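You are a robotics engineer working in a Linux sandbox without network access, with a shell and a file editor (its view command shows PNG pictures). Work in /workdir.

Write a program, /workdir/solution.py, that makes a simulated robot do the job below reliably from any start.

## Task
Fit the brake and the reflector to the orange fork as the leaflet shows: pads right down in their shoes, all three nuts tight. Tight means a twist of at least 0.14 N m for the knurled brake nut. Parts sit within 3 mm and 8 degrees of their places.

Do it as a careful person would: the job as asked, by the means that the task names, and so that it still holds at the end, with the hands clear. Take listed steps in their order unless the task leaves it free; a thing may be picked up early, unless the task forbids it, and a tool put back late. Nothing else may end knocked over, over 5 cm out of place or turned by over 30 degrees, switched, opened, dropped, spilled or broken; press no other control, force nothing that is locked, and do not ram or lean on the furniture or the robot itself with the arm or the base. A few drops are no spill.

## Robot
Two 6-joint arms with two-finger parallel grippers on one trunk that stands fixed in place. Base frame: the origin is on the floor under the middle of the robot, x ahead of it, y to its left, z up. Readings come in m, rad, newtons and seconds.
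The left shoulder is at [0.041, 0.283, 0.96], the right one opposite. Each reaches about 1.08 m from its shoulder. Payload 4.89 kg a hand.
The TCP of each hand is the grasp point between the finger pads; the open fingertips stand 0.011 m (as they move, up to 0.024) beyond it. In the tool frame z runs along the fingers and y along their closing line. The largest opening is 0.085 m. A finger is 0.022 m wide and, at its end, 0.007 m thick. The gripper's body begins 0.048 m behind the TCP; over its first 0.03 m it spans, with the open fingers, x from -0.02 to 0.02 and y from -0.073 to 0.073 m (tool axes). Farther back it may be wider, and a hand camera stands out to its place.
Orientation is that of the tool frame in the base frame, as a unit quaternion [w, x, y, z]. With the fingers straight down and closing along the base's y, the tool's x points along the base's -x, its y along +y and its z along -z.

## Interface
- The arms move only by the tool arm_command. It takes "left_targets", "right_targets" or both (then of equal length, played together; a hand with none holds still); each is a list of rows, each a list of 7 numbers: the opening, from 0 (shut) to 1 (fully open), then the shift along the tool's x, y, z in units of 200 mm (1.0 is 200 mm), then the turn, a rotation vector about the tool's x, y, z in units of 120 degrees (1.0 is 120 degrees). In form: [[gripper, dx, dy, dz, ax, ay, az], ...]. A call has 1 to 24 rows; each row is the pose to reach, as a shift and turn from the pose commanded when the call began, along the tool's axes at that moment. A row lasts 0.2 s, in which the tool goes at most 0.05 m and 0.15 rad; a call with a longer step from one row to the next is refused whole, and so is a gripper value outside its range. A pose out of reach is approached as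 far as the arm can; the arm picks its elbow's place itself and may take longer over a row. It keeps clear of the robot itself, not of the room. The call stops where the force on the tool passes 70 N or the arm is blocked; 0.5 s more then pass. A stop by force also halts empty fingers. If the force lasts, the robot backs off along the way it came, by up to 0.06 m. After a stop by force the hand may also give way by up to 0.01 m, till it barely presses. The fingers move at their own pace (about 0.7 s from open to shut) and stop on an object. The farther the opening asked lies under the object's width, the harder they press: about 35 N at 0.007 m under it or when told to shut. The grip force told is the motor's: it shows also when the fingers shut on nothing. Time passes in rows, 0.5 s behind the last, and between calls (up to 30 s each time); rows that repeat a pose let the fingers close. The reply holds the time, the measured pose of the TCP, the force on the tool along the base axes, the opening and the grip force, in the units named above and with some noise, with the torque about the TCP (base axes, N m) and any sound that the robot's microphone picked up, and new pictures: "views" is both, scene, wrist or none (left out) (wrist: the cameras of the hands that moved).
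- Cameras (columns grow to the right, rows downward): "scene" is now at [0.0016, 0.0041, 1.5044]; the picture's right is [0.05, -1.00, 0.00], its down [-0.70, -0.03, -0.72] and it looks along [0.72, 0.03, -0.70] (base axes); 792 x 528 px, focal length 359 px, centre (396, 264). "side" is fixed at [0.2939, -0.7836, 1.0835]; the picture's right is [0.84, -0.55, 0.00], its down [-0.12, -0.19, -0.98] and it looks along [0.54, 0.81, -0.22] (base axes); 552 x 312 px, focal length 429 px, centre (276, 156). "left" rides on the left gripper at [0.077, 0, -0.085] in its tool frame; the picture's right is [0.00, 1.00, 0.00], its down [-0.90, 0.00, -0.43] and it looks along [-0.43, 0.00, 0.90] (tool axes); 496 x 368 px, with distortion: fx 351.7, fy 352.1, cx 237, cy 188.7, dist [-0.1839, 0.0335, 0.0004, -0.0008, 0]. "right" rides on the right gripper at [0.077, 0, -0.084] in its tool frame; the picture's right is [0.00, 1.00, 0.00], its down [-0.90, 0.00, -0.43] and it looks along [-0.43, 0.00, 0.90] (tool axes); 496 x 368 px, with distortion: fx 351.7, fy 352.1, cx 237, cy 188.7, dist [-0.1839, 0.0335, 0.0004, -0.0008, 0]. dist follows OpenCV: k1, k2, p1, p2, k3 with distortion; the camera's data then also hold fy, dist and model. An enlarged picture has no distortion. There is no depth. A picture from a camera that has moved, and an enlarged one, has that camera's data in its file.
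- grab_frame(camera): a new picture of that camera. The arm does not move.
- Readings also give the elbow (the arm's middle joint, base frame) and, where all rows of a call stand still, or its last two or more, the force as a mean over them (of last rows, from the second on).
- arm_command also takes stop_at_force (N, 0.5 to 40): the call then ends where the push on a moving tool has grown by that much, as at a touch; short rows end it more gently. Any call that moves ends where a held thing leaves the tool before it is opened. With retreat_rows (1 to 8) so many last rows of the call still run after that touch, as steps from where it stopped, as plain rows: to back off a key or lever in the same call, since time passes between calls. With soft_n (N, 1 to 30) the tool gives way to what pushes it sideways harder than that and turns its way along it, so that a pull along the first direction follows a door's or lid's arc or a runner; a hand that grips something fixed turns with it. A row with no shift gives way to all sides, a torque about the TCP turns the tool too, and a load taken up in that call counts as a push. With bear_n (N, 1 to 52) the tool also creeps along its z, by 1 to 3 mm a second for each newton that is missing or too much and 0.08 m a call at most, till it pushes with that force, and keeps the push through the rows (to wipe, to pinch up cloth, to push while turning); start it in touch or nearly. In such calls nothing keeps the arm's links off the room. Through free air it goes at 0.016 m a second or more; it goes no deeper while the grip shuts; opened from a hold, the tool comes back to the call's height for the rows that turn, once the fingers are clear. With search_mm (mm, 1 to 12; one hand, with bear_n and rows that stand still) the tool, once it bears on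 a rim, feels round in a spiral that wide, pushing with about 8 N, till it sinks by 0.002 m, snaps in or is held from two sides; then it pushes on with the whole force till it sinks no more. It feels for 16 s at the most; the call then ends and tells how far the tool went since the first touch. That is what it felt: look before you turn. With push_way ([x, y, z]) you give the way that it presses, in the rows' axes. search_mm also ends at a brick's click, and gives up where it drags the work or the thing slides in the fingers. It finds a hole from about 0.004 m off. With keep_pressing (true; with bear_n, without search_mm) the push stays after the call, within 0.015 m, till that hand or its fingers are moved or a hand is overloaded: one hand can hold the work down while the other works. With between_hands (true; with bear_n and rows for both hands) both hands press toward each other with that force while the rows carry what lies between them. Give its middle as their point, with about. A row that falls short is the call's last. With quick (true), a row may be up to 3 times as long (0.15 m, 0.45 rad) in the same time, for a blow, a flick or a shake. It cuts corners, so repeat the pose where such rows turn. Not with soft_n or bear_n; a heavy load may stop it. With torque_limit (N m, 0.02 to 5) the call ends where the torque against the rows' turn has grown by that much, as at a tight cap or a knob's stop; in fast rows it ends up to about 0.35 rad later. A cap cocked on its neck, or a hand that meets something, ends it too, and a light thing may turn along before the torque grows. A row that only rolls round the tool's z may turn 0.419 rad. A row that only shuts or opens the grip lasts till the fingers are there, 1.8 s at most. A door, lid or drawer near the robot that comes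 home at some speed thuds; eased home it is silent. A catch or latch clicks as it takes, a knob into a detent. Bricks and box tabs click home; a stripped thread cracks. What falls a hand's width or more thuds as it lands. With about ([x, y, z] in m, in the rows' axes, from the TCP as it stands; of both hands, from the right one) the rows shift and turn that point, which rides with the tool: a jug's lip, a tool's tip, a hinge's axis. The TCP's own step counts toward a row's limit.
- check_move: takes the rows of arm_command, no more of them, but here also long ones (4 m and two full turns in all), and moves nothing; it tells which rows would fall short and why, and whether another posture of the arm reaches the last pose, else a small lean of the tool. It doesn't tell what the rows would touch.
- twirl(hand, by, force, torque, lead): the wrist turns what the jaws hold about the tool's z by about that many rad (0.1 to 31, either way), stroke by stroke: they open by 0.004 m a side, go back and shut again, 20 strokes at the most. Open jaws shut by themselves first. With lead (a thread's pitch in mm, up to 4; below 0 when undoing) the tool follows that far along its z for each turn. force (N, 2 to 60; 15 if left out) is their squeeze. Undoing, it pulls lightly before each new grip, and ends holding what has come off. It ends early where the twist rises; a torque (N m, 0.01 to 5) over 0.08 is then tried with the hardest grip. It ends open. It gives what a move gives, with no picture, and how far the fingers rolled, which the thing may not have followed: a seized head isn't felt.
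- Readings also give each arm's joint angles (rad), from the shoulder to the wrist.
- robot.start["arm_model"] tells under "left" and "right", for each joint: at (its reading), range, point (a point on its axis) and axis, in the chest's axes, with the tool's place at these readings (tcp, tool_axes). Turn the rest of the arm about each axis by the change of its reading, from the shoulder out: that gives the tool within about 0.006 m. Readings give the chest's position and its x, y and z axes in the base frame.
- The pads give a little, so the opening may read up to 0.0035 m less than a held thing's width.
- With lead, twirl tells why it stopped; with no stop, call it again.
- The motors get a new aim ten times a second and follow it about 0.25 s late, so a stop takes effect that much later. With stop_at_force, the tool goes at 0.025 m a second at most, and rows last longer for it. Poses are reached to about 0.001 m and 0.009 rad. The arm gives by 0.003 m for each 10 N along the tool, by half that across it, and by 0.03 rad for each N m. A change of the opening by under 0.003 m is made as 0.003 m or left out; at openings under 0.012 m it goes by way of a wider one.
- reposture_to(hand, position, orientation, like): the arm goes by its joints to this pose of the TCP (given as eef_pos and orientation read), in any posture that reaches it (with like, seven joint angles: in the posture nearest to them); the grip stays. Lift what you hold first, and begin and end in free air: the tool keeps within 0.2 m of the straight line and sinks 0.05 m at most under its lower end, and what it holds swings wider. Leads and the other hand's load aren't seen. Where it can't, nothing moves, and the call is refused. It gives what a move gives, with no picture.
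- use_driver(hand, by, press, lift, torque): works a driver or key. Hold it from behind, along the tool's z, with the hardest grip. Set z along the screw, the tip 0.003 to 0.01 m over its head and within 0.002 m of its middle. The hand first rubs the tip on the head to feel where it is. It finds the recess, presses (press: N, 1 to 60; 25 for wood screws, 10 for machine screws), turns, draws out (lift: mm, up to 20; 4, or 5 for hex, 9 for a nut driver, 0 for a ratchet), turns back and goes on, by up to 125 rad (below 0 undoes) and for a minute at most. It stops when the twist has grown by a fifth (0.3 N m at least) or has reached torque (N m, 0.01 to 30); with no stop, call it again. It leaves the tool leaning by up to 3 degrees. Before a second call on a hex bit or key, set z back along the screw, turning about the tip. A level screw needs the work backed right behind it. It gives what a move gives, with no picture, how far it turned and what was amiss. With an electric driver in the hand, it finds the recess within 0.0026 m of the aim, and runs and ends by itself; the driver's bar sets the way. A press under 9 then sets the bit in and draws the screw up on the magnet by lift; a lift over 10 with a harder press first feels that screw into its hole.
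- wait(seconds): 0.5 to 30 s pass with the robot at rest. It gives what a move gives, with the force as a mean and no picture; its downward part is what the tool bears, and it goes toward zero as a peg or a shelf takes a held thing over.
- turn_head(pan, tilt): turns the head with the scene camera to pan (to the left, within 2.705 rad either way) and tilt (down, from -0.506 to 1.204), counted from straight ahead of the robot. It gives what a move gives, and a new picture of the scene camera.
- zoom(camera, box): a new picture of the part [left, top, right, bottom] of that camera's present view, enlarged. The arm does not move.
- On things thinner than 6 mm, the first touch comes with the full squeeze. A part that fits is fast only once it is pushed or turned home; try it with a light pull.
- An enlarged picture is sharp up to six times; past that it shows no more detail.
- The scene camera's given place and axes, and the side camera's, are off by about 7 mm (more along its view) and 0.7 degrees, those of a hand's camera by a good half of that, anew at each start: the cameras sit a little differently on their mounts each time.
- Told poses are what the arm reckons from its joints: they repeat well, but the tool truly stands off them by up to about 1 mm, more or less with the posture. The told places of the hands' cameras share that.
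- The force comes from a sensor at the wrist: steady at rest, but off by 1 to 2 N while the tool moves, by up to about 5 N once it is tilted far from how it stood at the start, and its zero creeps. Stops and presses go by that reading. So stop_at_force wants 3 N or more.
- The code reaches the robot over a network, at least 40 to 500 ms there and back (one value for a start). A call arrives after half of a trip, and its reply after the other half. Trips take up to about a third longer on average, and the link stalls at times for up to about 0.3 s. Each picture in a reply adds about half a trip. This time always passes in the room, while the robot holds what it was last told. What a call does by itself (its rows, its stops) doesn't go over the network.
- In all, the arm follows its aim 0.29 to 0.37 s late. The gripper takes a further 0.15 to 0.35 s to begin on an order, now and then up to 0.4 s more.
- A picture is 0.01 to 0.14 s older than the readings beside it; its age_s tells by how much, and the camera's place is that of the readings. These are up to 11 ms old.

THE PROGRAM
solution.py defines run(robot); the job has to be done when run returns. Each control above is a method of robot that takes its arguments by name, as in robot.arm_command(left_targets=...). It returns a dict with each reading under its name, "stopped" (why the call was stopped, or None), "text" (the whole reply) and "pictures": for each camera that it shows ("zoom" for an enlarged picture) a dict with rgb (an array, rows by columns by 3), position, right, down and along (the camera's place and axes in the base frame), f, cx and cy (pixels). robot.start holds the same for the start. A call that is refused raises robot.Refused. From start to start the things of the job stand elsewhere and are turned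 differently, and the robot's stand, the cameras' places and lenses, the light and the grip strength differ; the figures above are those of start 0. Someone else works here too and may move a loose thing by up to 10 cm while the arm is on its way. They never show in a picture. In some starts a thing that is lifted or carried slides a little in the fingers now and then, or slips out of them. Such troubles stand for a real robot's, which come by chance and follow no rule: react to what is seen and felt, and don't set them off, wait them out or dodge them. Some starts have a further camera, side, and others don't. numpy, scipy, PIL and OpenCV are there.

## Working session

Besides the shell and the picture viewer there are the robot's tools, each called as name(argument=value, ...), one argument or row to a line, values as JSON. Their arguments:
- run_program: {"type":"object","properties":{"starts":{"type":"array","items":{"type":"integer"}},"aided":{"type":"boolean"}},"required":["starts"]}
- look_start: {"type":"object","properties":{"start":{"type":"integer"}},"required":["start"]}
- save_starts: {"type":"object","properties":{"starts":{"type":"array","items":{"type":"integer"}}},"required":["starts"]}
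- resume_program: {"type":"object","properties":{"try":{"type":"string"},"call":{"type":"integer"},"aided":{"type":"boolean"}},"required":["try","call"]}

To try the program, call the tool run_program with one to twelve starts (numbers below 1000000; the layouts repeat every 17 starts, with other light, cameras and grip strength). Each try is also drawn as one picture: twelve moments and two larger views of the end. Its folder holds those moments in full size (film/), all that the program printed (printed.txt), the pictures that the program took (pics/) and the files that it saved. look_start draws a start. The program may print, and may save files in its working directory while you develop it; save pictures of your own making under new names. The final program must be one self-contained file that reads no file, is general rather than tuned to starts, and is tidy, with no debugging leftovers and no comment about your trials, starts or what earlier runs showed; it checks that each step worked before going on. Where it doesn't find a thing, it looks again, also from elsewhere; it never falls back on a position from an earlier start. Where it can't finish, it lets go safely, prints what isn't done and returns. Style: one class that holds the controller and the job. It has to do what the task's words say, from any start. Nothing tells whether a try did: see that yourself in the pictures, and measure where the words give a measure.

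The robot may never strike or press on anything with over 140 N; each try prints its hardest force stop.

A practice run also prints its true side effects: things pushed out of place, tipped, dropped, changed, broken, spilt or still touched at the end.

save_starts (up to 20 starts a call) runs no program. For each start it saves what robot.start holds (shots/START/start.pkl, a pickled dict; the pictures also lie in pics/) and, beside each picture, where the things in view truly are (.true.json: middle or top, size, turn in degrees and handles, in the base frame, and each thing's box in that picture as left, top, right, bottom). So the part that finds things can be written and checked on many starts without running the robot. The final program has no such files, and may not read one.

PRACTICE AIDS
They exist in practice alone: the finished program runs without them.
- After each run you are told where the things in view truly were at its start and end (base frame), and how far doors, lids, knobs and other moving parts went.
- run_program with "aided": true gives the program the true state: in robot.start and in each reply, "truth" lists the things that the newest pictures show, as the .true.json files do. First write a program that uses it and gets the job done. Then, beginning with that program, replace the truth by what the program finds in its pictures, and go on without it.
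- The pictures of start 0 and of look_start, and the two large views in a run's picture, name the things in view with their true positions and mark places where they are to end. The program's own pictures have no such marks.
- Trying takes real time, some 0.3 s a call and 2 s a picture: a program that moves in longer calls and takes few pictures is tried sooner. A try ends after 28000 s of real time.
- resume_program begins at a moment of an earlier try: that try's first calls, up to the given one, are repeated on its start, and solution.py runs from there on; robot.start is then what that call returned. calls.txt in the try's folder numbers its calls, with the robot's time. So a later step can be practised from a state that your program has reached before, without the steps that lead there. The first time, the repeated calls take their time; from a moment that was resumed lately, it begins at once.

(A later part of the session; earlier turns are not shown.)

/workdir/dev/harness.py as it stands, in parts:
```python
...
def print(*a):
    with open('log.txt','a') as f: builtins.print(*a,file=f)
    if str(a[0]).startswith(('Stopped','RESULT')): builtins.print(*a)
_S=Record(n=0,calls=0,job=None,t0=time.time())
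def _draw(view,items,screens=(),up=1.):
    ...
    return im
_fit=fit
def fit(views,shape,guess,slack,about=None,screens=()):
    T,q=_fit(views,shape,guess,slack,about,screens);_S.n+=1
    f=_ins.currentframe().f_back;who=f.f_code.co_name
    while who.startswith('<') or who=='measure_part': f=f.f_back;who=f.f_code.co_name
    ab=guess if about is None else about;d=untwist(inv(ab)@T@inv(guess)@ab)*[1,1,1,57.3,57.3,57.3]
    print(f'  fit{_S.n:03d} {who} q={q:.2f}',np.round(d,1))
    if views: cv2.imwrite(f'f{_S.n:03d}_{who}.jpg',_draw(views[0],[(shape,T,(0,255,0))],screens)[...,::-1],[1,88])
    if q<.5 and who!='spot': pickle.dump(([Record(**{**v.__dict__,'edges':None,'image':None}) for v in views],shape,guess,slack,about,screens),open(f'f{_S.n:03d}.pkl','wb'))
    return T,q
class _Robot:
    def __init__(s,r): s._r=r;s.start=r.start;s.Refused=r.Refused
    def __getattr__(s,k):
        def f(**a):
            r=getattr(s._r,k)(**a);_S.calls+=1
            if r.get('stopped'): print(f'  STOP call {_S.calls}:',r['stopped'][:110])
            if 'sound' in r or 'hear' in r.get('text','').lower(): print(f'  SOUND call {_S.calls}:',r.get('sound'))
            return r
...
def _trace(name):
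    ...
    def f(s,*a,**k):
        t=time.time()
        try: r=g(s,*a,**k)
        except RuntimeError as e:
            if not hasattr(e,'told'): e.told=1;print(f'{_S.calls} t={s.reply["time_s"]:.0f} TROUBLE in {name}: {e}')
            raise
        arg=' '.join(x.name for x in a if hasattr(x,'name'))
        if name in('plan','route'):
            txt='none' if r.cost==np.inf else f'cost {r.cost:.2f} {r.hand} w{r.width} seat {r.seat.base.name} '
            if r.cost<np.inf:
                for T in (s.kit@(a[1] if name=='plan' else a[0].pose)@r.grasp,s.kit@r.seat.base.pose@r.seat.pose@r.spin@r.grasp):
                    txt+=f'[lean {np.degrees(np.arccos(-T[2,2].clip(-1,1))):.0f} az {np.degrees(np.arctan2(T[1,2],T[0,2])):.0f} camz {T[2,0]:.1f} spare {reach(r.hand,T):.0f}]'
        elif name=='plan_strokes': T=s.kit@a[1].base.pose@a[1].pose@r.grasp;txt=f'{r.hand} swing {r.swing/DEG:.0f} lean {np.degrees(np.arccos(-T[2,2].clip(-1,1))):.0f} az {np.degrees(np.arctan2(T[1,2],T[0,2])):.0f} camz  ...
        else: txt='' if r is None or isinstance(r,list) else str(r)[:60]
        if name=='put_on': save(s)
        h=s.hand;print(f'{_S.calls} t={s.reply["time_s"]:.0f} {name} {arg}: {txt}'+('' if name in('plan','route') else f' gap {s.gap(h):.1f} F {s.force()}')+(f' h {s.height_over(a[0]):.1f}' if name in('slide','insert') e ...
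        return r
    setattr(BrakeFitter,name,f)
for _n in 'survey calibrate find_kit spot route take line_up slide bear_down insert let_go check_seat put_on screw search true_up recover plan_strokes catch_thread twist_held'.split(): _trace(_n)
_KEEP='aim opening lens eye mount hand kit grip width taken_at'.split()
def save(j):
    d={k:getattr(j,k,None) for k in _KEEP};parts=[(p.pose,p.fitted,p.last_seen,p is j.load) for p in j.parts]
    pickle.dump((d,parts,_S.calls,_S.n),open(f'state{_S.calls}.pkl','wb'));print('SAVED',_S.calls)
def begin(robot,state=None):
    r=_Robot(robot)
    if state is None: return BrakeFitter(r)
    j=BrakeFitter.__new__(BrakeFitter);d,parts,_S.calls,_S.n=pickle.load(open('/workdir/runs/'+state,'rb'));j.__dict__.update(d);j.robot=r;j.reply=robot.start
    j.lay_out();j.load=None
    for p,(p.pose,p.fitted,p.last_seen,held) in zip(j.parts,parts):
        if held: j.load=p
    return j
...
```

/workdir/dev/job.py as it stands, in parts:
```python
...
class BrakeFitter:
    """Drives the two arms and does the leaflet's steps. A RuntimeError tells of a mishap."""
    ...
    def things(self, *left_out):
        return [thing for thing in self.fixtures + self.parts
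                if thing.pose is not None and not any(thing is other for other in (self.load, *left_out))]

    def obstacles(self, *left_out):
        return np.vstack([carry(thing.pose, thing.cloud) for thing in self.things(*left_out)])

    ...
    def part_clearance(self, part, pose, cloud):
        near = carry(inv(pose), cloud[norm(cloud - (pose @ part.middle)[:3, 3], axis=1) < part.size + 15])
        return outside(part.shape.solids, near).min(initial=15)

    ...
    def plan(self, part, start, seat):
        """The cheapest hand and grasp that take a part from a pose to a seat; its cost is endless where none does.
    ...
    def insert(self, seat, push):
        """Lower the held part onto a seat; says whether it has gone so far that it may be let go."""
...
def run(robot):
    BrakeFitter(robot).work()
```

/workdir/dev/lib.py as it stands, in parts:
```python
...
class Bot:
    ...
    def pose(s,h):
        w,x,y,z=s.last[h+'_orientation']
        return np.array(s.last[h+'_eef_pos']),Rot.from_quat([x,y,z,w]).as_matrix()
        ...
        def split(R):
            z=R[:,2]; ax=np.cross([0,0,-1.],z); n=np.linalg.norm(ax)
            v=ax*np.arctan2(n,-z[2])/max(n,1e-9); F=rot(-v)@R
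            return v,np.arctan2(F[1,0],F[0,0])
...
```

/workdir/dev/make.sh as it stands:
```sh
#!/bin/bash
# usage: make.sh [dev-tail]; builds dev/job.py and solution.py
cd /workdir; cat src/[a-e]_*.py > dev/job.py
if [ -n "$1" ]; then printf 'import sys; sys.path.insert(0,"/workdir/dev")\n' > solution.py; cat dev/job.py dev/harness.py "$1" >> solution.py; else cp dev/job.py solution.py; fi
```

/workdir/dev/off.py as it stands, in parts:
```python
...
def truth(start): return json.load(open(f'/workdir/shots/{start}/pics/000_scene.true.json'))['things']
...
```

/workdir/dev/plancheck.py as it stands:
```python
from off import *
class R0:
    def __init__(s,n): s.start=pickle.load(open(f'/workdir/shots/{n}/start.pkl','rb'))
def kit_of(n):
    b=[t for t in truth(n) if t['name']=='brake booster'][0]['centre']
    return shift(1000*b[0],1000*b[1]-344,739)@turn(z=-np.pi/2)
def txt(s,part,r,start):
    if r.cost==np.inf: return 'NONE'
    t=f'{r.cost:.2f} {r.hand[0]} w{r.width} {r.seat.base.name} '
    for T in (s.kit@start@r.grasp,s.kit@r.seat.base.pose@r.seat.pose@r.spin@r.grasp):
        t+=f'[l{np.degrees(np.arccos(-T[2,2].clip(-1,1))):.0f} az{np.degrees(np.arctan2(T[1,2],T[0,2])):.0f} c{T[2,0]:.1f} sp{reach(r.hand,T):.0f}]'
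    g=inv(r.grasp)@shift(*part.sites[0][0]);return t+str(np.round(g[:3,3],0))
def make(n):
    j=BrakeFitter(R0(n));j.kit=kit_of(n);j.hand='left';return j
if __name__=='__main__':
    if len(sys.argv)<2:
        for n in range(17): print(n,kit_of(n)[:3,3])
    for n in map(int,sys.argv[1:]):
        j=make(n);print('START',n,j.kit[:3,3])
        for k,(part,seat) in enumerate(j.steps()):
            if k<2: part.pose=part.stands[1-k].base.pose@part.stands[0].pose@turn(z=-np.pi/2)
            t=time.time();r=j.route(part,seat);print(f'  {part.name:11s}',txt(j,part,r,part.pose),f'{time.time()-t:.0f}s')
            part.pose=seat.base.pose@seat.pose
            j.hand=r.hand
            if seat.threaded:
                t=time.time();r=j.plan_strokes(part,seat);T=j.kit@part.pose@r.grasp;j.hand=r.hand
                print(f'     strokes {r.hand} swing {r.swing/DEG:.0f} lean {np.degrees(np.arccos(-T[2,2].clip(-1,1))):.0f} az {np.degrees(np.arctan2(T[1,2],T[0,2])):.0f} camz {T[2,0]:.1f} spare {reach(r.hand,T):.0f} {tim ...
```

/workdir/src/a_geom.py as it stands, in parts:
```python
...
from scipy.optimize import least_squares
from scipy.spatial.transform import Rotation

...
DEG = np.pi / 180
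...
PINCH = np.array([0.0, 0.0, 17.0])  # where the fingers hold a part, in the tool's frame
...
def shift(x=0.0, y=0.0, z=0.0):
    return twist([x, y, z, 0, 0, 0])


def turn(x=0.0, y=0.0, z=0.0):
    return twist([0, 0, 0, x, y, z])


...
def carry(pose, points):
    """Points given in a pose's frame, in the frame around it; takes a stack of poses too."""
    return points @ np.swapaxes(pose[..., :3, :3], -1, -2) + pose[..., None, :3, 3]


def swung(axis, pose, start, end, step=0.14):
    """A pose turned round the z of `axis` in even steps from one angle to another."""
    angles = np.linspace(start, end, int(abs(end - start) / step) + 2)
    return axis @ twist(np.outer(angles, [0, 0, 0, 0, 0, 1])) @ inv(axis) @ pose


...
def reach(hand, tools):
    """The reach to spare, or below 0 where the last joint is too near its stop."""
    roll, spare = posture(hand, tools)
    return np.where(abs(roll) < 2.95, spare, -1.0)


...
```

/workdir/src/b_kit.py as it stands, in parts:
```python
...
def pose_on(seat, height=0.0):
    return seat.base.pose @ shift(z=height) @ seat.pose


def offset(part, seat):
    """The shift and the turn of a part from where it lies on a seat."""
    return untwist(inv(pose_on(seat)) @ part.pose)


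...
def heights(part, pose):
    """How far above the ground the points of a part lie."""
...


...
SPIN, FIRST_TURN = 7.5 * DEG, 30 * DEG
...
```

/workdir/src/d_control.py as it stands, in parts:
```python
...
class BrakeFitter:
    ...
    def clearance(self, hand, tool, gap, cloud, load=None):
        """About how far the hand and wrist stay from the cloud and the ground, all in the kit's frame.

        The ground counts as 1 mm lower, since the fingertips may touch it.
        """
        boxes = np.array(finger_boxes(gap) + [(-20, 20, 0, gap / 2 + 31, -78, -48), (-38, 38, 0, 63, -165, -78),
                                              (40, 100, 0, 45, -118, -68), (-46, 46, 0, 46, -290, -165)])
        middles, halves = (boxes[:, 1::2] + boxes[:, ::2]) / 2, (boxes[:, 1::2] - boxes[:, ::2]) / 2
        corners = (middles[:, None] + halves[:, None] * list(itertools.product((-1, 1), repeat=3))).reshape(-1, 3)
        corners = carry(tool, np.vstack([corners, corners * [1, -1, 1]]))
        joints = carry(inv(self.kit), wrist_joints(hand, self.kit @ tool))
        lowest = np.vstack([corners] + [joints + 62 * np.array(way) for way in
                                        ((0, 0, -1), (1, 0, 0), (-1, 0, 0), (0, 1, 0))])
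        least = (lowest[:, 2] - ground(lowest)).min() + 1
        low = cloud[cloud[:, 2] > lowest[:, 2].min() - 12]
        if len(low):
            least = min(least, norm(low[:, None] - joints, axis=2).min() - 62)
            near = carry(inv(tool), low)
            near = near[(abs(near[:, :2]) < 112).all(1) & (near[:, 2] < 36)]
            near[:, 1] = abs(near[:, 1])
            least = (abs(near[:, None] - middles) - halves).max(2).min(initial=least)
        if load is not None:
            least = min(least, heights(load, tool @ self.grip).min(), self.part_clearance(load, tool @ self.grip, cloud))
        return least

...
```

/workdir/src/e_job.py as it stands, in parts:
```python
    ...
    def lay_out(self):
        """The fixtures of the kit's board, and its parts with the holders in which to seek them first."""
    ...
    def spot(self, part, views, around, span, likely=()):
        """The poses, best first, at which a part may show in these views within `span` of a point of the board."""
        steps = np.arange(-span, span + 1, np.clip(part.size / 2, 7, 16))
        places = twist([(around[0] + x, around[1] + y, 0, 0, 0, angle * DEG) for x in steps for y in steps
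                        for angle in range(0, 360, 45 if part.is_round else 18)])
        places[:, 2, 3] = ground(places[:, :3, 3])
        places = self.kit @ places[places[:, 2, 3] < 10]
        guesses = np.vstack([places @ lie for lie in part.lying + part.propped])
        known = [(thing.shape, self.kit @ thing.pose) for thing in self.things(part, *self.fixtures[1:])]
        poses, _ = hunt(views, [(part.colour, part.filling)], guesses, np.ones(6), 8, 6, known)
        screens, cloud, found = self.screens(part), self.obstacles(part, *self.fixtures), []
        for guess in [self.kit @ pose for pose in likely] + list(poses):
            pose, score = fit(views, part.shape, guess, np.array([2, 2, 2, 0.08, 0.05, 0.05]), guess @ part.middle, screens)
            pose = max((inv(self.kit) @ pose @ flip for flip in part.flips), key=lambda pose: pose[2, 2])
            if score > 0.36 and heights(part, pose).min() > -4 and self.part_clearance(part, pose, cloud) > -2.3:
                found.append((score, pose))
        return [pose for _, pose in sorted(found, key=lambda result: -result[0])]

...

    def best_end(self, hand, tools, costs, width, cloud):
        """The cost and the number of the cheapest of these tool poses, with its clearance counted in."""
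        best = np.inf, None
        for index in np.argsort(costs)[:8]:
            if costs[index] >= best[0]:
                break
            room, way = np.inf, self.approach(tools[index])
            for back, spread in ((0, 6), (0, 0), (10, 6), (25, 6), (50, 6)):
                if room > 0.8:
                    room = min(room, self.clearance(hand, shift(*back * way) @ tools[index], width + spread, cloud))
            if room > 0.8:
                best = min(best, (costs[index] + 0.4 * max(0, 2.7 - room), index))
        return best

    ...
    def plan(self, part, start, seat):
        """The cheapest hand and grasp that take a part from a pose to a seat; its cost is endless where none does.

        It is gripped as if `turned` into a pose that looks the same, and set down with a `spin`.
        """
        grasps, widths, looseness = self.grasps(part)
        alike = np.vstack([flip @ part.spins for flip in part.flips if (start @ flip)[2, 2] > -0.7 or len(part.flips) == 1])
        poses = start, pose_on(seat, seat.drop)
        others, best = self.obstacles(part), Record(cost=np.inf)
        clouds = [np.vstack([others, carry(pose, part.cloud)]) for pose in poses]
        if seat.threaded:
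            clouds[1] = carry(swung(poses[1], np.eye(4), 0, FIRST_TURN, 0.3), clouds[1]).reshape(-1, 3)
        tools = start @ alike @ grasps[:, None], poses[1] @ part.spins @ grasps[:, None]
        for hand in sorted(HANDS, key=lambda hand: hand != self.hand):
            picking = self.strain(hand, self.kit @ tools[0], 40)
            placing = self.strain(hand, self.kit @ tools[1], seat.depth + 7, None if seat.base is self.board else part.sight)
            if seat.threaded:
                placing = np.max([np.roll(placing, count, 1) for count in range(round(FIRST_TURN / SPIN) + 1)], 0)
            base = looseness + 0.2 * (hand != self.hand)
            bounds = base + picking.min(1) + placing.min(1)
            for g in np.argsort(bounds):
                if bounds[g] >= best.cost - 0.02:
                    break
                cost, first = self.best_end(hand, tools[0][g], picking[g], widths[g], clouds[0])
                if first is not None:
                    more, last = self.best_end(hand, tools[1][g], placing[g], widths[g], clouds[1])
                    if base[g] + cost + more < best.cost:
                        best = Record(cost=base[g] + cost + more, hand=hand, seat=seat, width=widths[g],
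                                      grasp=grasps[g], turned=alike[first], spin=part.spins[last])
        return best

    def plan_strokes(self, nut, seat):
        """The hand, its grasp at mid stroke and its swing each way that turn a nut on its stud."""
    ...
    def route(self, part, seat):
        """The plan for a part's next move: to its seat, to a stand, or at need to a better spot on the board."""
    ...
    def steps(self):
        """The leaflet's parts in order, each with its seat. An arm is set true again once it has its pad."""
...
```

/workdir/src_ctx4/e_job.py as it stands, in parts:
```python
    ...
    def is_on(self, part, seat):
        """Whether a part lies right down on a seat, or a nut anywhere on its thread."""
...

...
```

```bash
cd /workdir && python3 - <<'E'
def sub(f,a,b):
    s=open(f).read();assert s.count(a)==1,(f,a,s.count(a));open(f,'w').write(s.replace(a,b))
E_='src/e_job.py';H='dev/harness.py'
sub(E_,"""        screens, cloud, found = self.screens(part), self.obstacles(part, *self.fixtures), []
""","""        others = np.array([(other.pose @ other.middle)[:3, 3] for other in self.things(part, *self.fixtures)])
        screens, found = self.screens(part), []
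""")
sub(E_,"""            if score > 0.36 and heights(part, pose).min() > -4 and self.part_clearance(part, pose, cloud) > -2.3:
""","""            apart = norm(others - (pose @ part.middle)[:3, 3], axis=1).min()
            if score > 0.36 and heights(part, pose).min() > -4 and apart > 5.5:
""")
sub(H,"""    print(f'  fit{_S.n:03d} {who} q={q:.2f}',np.round(d,1))
""","""    print(f'  fit{_S.n:03d} {who} q={q:.2f}',np.round(d,1),_err(shape,T))
""")
sub(H,"_fit=fit\n","""_fit=fit
def _things(r):
    T=r.get('truth')
    return [] if not T else T['things'] if isinstance(T,dict) else T
def _err(shape,T):
    j=_S.job;p=[p for p in j.parts if p.shape is shape]
    if not p or j.kit is None: return ''
    p=p[0];c=carry(T,((shape.points.min(0)+shape.points.max(0))/2)[None])[0]
    L=[t for t in _S.truth if p.name.split()[0] in t['name'] and not(p.name=='booster' and 'sleeve' in t['name']) and not(p.name=='reflector' and 'nut' in t['name'])]
    if not L: return ''
    t=min(L,key=lambda t:norm(1000*np.array(t['centre'])-c));e=(c-1000*np.array(t['centre']))@j.kit[:3,:3]
    yw='' if p.is_round else f" dyaw {(np.degrees(np.arctan2(T[1,0],T[0,0]))-t['yaw']+180)%360-180:.0f}"
    return f"err {np.round(e,1)}{yw} tilt {np.degrees(np.arccos(T[2,2].clip(-1,1))):.0f}/{t.get('tilt')}"
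""")
sub(H,"_S=Record(n=0,calls=0,job=None,t0=time.time())","_S=Record(n=0,calls=0,job=None,t0=time.time(),truth=[])")
sub(H,"""r=getattr(s._r,k)(**a);_S.calls+=1
""","""r=getattr(s._r,k)(**a);_S.calls+=1
            if _things(r): _S.truth=_things(r)
""")
s=open(H).read()
s=s.replace("except RuntimeError as e:","except (RuntimeError,LookupError) as e:").replace("TROUBLE in {name}: {e}')","TROUBLE in {name}: {e}'+('' if type(e) in(RuntimeError,LookupError) else traceback.format_exc()))")
s=s.replace("""for T in (s.kit@(a[1] if name=='plan' else a[0].pose)@r.grasp,s.kit@r.seat.base.pose@r.seat.pose@r.spin@r.grasp):""","""txt+=f'g{np.round(carry(r.grasp,PINCH[None])[0])} '
                for T in (s.kit@(a[1] if name=='plan' else a[0].pose)@r.turned@r.grasp,s.kit@pose_on(r.seat)@r.spin@r.grasp):""")
s=s.replace("else: txt='' if r is None or isinstance(r,list) else str(r)[:60]","else: txt='' if r is None else f'{len(r)} found' if isinstance(r,list) else str(r)[:60]")
s=s.replace("take line_up slide bear_down insert let_go check_seat put_on screw search true_up recover","take line_up slide bear_down insert check_seat put_on screw search confirm nudge recover")
s=s.replace("grip width taken_at'","grip width'").replace("    if state is None: return BrakeFitter(r)\n","    if state is None: _S.job=BrakeFitter(r);return _S.job\n").replace("    j.lay_out();j.load=None\n","    j.lay_out();j.load=None;_S.job=j\n")
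s=s.replace("if name=='put_on': save(s)","if name in('put_on','survey'): save(s)\n        if name=='check_seat': txt=f'off {np.round(offset(a[0],a[1])*[1,1,1,57.3,57.3,57.3],1)}'")
open(H,'w').write(s)
open('dev/plancheck.py','w').write('''from off import *
def kit_of(n):
    b=[t for t in truth(n) if t['name']=='brake booster'][0]['centre']
    return shift(1000*b[0],1000*b[1]-344,739)@turn(z=-np.pi/2)
def txt(s,part,r,start):
    if r.cost==np.inf: return 'NONE'
    t=f'{r.cost:.2f} {r.hand[0]} w{r.width} {r.seat.base.name} '
    for T in (s.kit@start@r.turned@r.grasp,s.kit@pose_on(r.seat)@r.spin@r.grasp):
        t+=f'[l{np.degrees(np.arccos(-T[2,2].clip(-1,1))):.0f} az{np.degrees(np.arctan2(T[1,2],T[0,2])):.0f} c{T[2,0]:.1f} sp{reach(r.hand,T):.0f}]'
    return t+str(np.round(carry(r.grasp,PINCH[None])[0]))
def make(n):
    j=BrakeFitter(R0(n));j.kit=kit_of(n);j.hand='left'
    for a,side in zip(j.arms,(-1,1)):
        t=[t for t in truth(n) if t['name'].startswith(a.name[:5])][0];c=(a.shape.points.min(0)+a.shape.points.max(0))/2
        a.pose=inv(j.kit)@shift(*1000*np.array(t['centre']))@turn(z=t['yaw']*DEG)@turn(y=8*DEG*(t['tilt']>40))@turn(x=side*t['tilt']*DEG)@shift(*-c)
        if t['tilt']>40: a.pose=shift(z=max(0,-heights(a,a.pose).min()))@a.pose
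    return j
def solve(j,part,seat,out):
    for _ in range(4):
        t=time.time()
        try: r=j.route(part,seat)
        except RuntimeError: out(f'  {part.name:11s} NO GRIP {time.time()-t:.0f}s');return False
        out(f'  {part.name:11s} '+txt(j,part,r,part.pose)+f' {time.time()-t:.0f}s');part.pose=pose_on(r.seat);j.hand=r.hand
        if r.seat is seat: return True
def one(n):
    j=make(n);L=[f'START {n} {j.kit[:3,3]}']
    for part,seat in j.steps():
        if is_on(part,seat): continue
        solve(j,part,seat,L.append);part.pose=pose_on(seat)
        if seat.threaded:
            t=time.time();r=j.plan_strokes(part,seat);T=j.kit@part.pose@r.grasp;j.hand=r.hand
            L.append(f'     strokes {r.hand} swing {r.swing/DEG:.0f} lean {np.degrees(np.arccos(-T[2,2].clip(-1,1))):.0f} az {np.degrees(np.arctan2(T[1,2],T[0,2])):.0f} camz {T[2,0]:.1f} spare {reach(r.hand,T):.0f} {time.time()-t:.0f}s')
    return '\\n'.join(L)
if __name__=='__main__':
    from multiprocessing import Pool
    for r in Pool(os.cpu_count()).imap(one,list(map(int,sys.argv[1:])) or range(17)): print(r,flush=True)
''')
E
dev/make.sh; nproc; cd dev; export OMP_NUM_THREADS=1 OPENBLAS_NUM_THREADS=1; time python3 plancheck.py > /tmp/plan.txt; head -42 /tmp/plan.txt; grep -c . /tmp/plan.txt; grep -E "START|NO GRIP|board" /tmp/plan.txt | tr '\n' ' '
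```

```text
2
Still running in the background as job /tmp/bash_jobs.1000/a79a0f762528 (pid 5682).
```

```bash
cat /tmp/plan.txt | cut -c1-130 | head -60; grep -c START /tmp/plan.txt
```

```text
0
```

```bash
kill -- -$(cat /tmp/bash_jobs.1000/a79a0f762528/pid); cd /workdir/dev; export OMP_NUM_THREADS=1 OPENBLAS_NUM_THREADS=1; cat > /tmp/a.py <<'E'
import sys; sys.path.insert(0,'/workdir/dev')
from plancheck import *
import cProfile,pstats
j=make(0)
for part,seat in j.steps()[:2]:
    print(part.name,part.pose[:3,3],heights(part,part.pose).min(),flush=True)
    for s in [seat]+part.stands:
        t=time.time();r=j.plan(part,part.pose,s);print(txt(j,part,r,part.pose),time.time()-t,flush=True)
cProfile.run('j.plan(part,part.pose,seat)','/tmp/p');pstats.Stats('/tmp/p').sort_stats('cumtime').print_stats(8)
E
timeout 280 python3 /tmp/a.py 2>&1 | cut -c1-150 | grep -v "^$"
```

```text
clamp arm [ 134.28 -185.2    12.64] 0.0
NONE 3.5046424865722656
NONE 1.9014513492584229
NONE 5.310391426086426
cradle arm [-355.91 -197.84   12.03] 0.0
NONE 2.584801197052002
NONE 4.152431011199951
NONE 2.7514121532440186
Sun Jan  3 10:45:26 2027    /tmp/p
         307048 function calls in 2.778 seconds
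   Ordered by: cumulative time
   List reduced from 177 to 8 due to restriction <8>
   ncalls  tottime  percall  cumtime  percall filename:lineno(function)
        1    0.000    0.000    2.778    2.778 {built-in method builtins.exec}
        1    0.000    0.000    2.778    2.778 <string>:1(<module>)
        1    0.008    0.008    2.778    2.778 /workdir/dev/job.py:1009(plan)
      790    0.024    0.000    2.703    0.003 /workdir/dev/job.py:975(best_end)
      796    0.804    0.001    2.592    0.003 /workdir/dev/job.py:721(clearance)
     8945    1.262    0.000    1.262    0.000 {method 'reduce' of 'numpy.ufunc' objects}
     1012    0.001    0.000    0.436    0.000 {method 'max' of 'numpy.ndarray' objects}
```

```bash
cd /workdir && python3 - <<'E'
def sub(f,a,b):
    s=open(f).read();assert s.count(a)==1,(f,a,s.count(a));open(f,'w').write(s.replace(a,b))
E_='src/e_job.py'
sub(E_,'''    def best_end(self, hand, tools, costs, width, cloud):
        """The cost and the number of the cheapest of these tool poses, with its clearance counted in."""
        best = np.inf, None
''','''    def best_end(self, hand, tools, costs, width, others, own):
        """The cost and the number of the cheapest of these tool poses, with its clearance counted in.

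        The open fingers must clear the other things and the part's own cloud, the shut ones only the former.
        """
        best, both = (np.inf, None), np.vstack([others, own])
''')
sub(E_,'''            for back, spread in ((0, 6), (0, 0), (10, 6), (25, 6), (50, 6)):
''','''            for back, spread, cloud in ((0, 6, both), (0, 0, others), (10, 6, both), (25, 6, both), (50, 6, both)):
''')
sub(E_,'''        clouds = [np.vstack([others, carry(pose, part.cloud)]) for pose in poses]
        if seat.threaded:
            clouds[1] = carry(swung(poses[1], np.eye(4), 0, FIRST_TURN, 0.3), clouds[1]).reshape(-1, 3)
''','''        clouds = [[others, carry(pose, part.cloud)] for pose in poses]
        if seat.threaded:
            clouds[1][0] = carry(swung(poses[1], np.eye(4), 0, FIRST_TURN, 0.3), others).reshape(-1, 3)
''')
sub(E_,"widths[g], clouds[0])","widths[g], *clouds[0])");sub(E_,"widths[g], clouds[1])","widths[g], *clouds[1])")
sub('src/d_control.py','''            least = min(least, norm(low[:, None] - joints, axis=2).min() - 62)
            near = carry(inv(tool), low)
            near = near[(abs(near[:, :2]) < 112).all(1) & (near[:, 2] < 36)]
            near[:, 1] = abs(near[:, 1])
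            least = (abs(near[:, None] - middles) - halves).max(2).min(initial=least)
''','''            x, y, z = carry(inv(tool), low).T
            near = (abs(x) < 112) & (abs(y) < 112) & (z < 36)
            near = np.array([x[near], abs(y[near]), z[near]])
            least = min(least, cdist(joints, low).min() - 62)
            least = (abs(near - middles[..., None]) - halves[..., None]).max(1).min(initial=least)
''')
sub('src/a_geom.py',"from scipy.spatial.transform","from scipy.spatial.distance import cdist\nfrom scipy.spatial.transform")
E
dev/make.sh; cd dev; export OMP_NUM_THREADS=1 OPENBLAS_NUM_THREADS=1; time timeout 500 python3 plancheck.py 0 11 | cut -c1-130
```

```text
START 0 [885. -35. 739.]
  clamp arm   0.70 l w18 rest [l10 az51 c0.1 sp35][l60 az0 c0.9 sp38][ 30. -22.   2.] 1s
  clamp arm   0.44 l w18 fork [l38 az0 c0.6 sp33][l38 az0 c0.6 sp69][ 30. -23.   3.] 0s
  cradle arm  3.24 r w23 fork [l55 az112 c0.5 sp40][l0 az-120 c-0.0 sp38][-7.  4. 14.] 2s
  pad         0.83 r w12.0 clamp arm [l8 az180 c0.1 sp38][l8 az-0 c0.1 sp37][ 0.  4. 58.] 0s
  pad         0.56 r w7.9 cradle arm [l0 az-90 c-0.0 sp101][l0 az-90 c-0.0 sp37][ 6.  0. 59.] 0s
  washer      0.49 r w18 fork [l30 az157 c0.5 sp60][l30 az-15 c0.5 sp61][-0. -4.  6.] 1s
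  washer      0.49 r w18 fork [l30 az-165 c0.5 sp34][l30 az0 c0.5 sp152][-0.  4.  6.] 1s
  sleeve      0.58 r w14 fork [l22 az-23 c0.4 sp146][l22 az-23 c0.4 sp31][-0.  5. 13.] 3s
  sleeve      0.58 r w14 fork [l22 az45 c0.4 sp210][l22 az-23 c0.4 sp104][-0.  5. 13.] 3s
  booster     1.81 l w18.5 fork [l38 az-90 c0.6 sp149][l38 az-90 c0.6 sp79][ 34. -50.  11.] 0s
  nut         0.30 l w18 fork [l30 az15 c0.5 sp161][l30 az-38 c0.5 sp63][0. 3. 8.] 1s
     strokes left swing 40 lean 24 az -30 camz -0.4 spare 37 0s
  nut         0.27 l w18 fork [l22 az15 c0.4 sp110][l22 az-45 c0.4 sp104][-0. -0.  9.] 1s
     strokes left swing 40 lean 0 az -180 camz 0.0 spare 7 1s
  reflector   0.88 r w52 fork [l30 az90 c0.5 sp92][l30 az90 c0.5 sp93][36.  0.  6.] 0s
  nut         0.27 r w18 fork [l22 az157 c0.4 sp136][l22 az-45 c0.4 sp100][-0. -0.  9.] 1s
     strokes right swing 40 lean 6 az -50 camz 0.1 spare 66 1s
START 11 [985.  15. 739.]
  clamp arm   0.91 r w18 fork [l10 az91 c-0.1 sp231][l38 az0 c0.6 sp23][ 30. -23.   3.] 0s
  cradle arm  0.51 l w18 board [l29 az74 c0.5 sp168][l28 az180 c0.5 sp54][30. 19.  6.] 2s
  cradle arm  1.26 l w18 rest [l40 az0 c-0.6 sp328][l15 az180 c0.3 sp31][30. 24.  5.] 1s
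  cradle arm  1.45 l w23 fork [l45 az-75 c0.7 sp175][l45 az-75 c0.7 sp52][ 3.  1. 14.] 0s
  pad         0.15 l w7.9 pocket [l15 az-90 c0.3 sp153][l15 az90 c0.3 sp111][ 0. -0. 53.] 0s
  pad         2.34 r w12.0 clamp arm [l52 az-0 c0.8 sp81][l52 az-0 c0.8 sp44][-0. -3. 67.] 0s
  pad         1.58 r w12.0 cradle arm [l52 az0 c0.8 sp115][l52 az0 c0.8 sp80][-0.  0. 63.] 0s
  washer      0.72 r w18 fork [l52 az-23 c0.8 sp104][l52 az38 c0.8 sp26][-0.  2.  7.] 0s
  washer      0.49 r w18 fork [l30 az82 c0.5 sp131][l30 az-0 c0.5 sp39][-0. -4.  6.] 1s
  sleeve      1.00 r w14 fork [l52 az-15 c0.8 sp81][l52 az37 c0.8 sp26][-0. -2. 15.] 2s
  sleeve      0.62 r w14 fork [l30 az52 c0.5 sp117][l30 az-0 c0.5 sp39][-0. -4. 14.] 3s
  booster     3.46 l w18.5 fork [l38 az-75 c0.6 sp86][l38 az-75 c0.6 sp30][ 47. -47.  11.] 0s
  nut         0.96 l w18 fork [l52 az15 c0.8 sp132][l52 az-30 c0.8 sp42][-0. -3. 13.] 0s
     strokes left swing 35 lean 54 az -25 camz -0.8 spare 44 0s
  nut         0.30 l w18 fork [l30 az-75 c0.5 sp96][l30 az-30 c0.5 sp65][-0.  4. 12.] 1s
     strokes left swing 40 lean 24 az -25 camz -0.4 spare 44 0s
  reflector   3.74 r w36 fork [l15 az0 c-0.3 sp82][l15 az0 c-0.3 sp43][ 46. -19.   7.] 0s
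  nut         0.28 r w18 fork [l30 az-75 c0.5 sp88][l30 az60 c0.5 sp37][-0.  4. 10.] 1s
     strokes right swing 35 lean 48 az 50 camz -0.7 spare 89 0s
real	0m17.293s
user	0m29.870s
sys	0m0.534s
```

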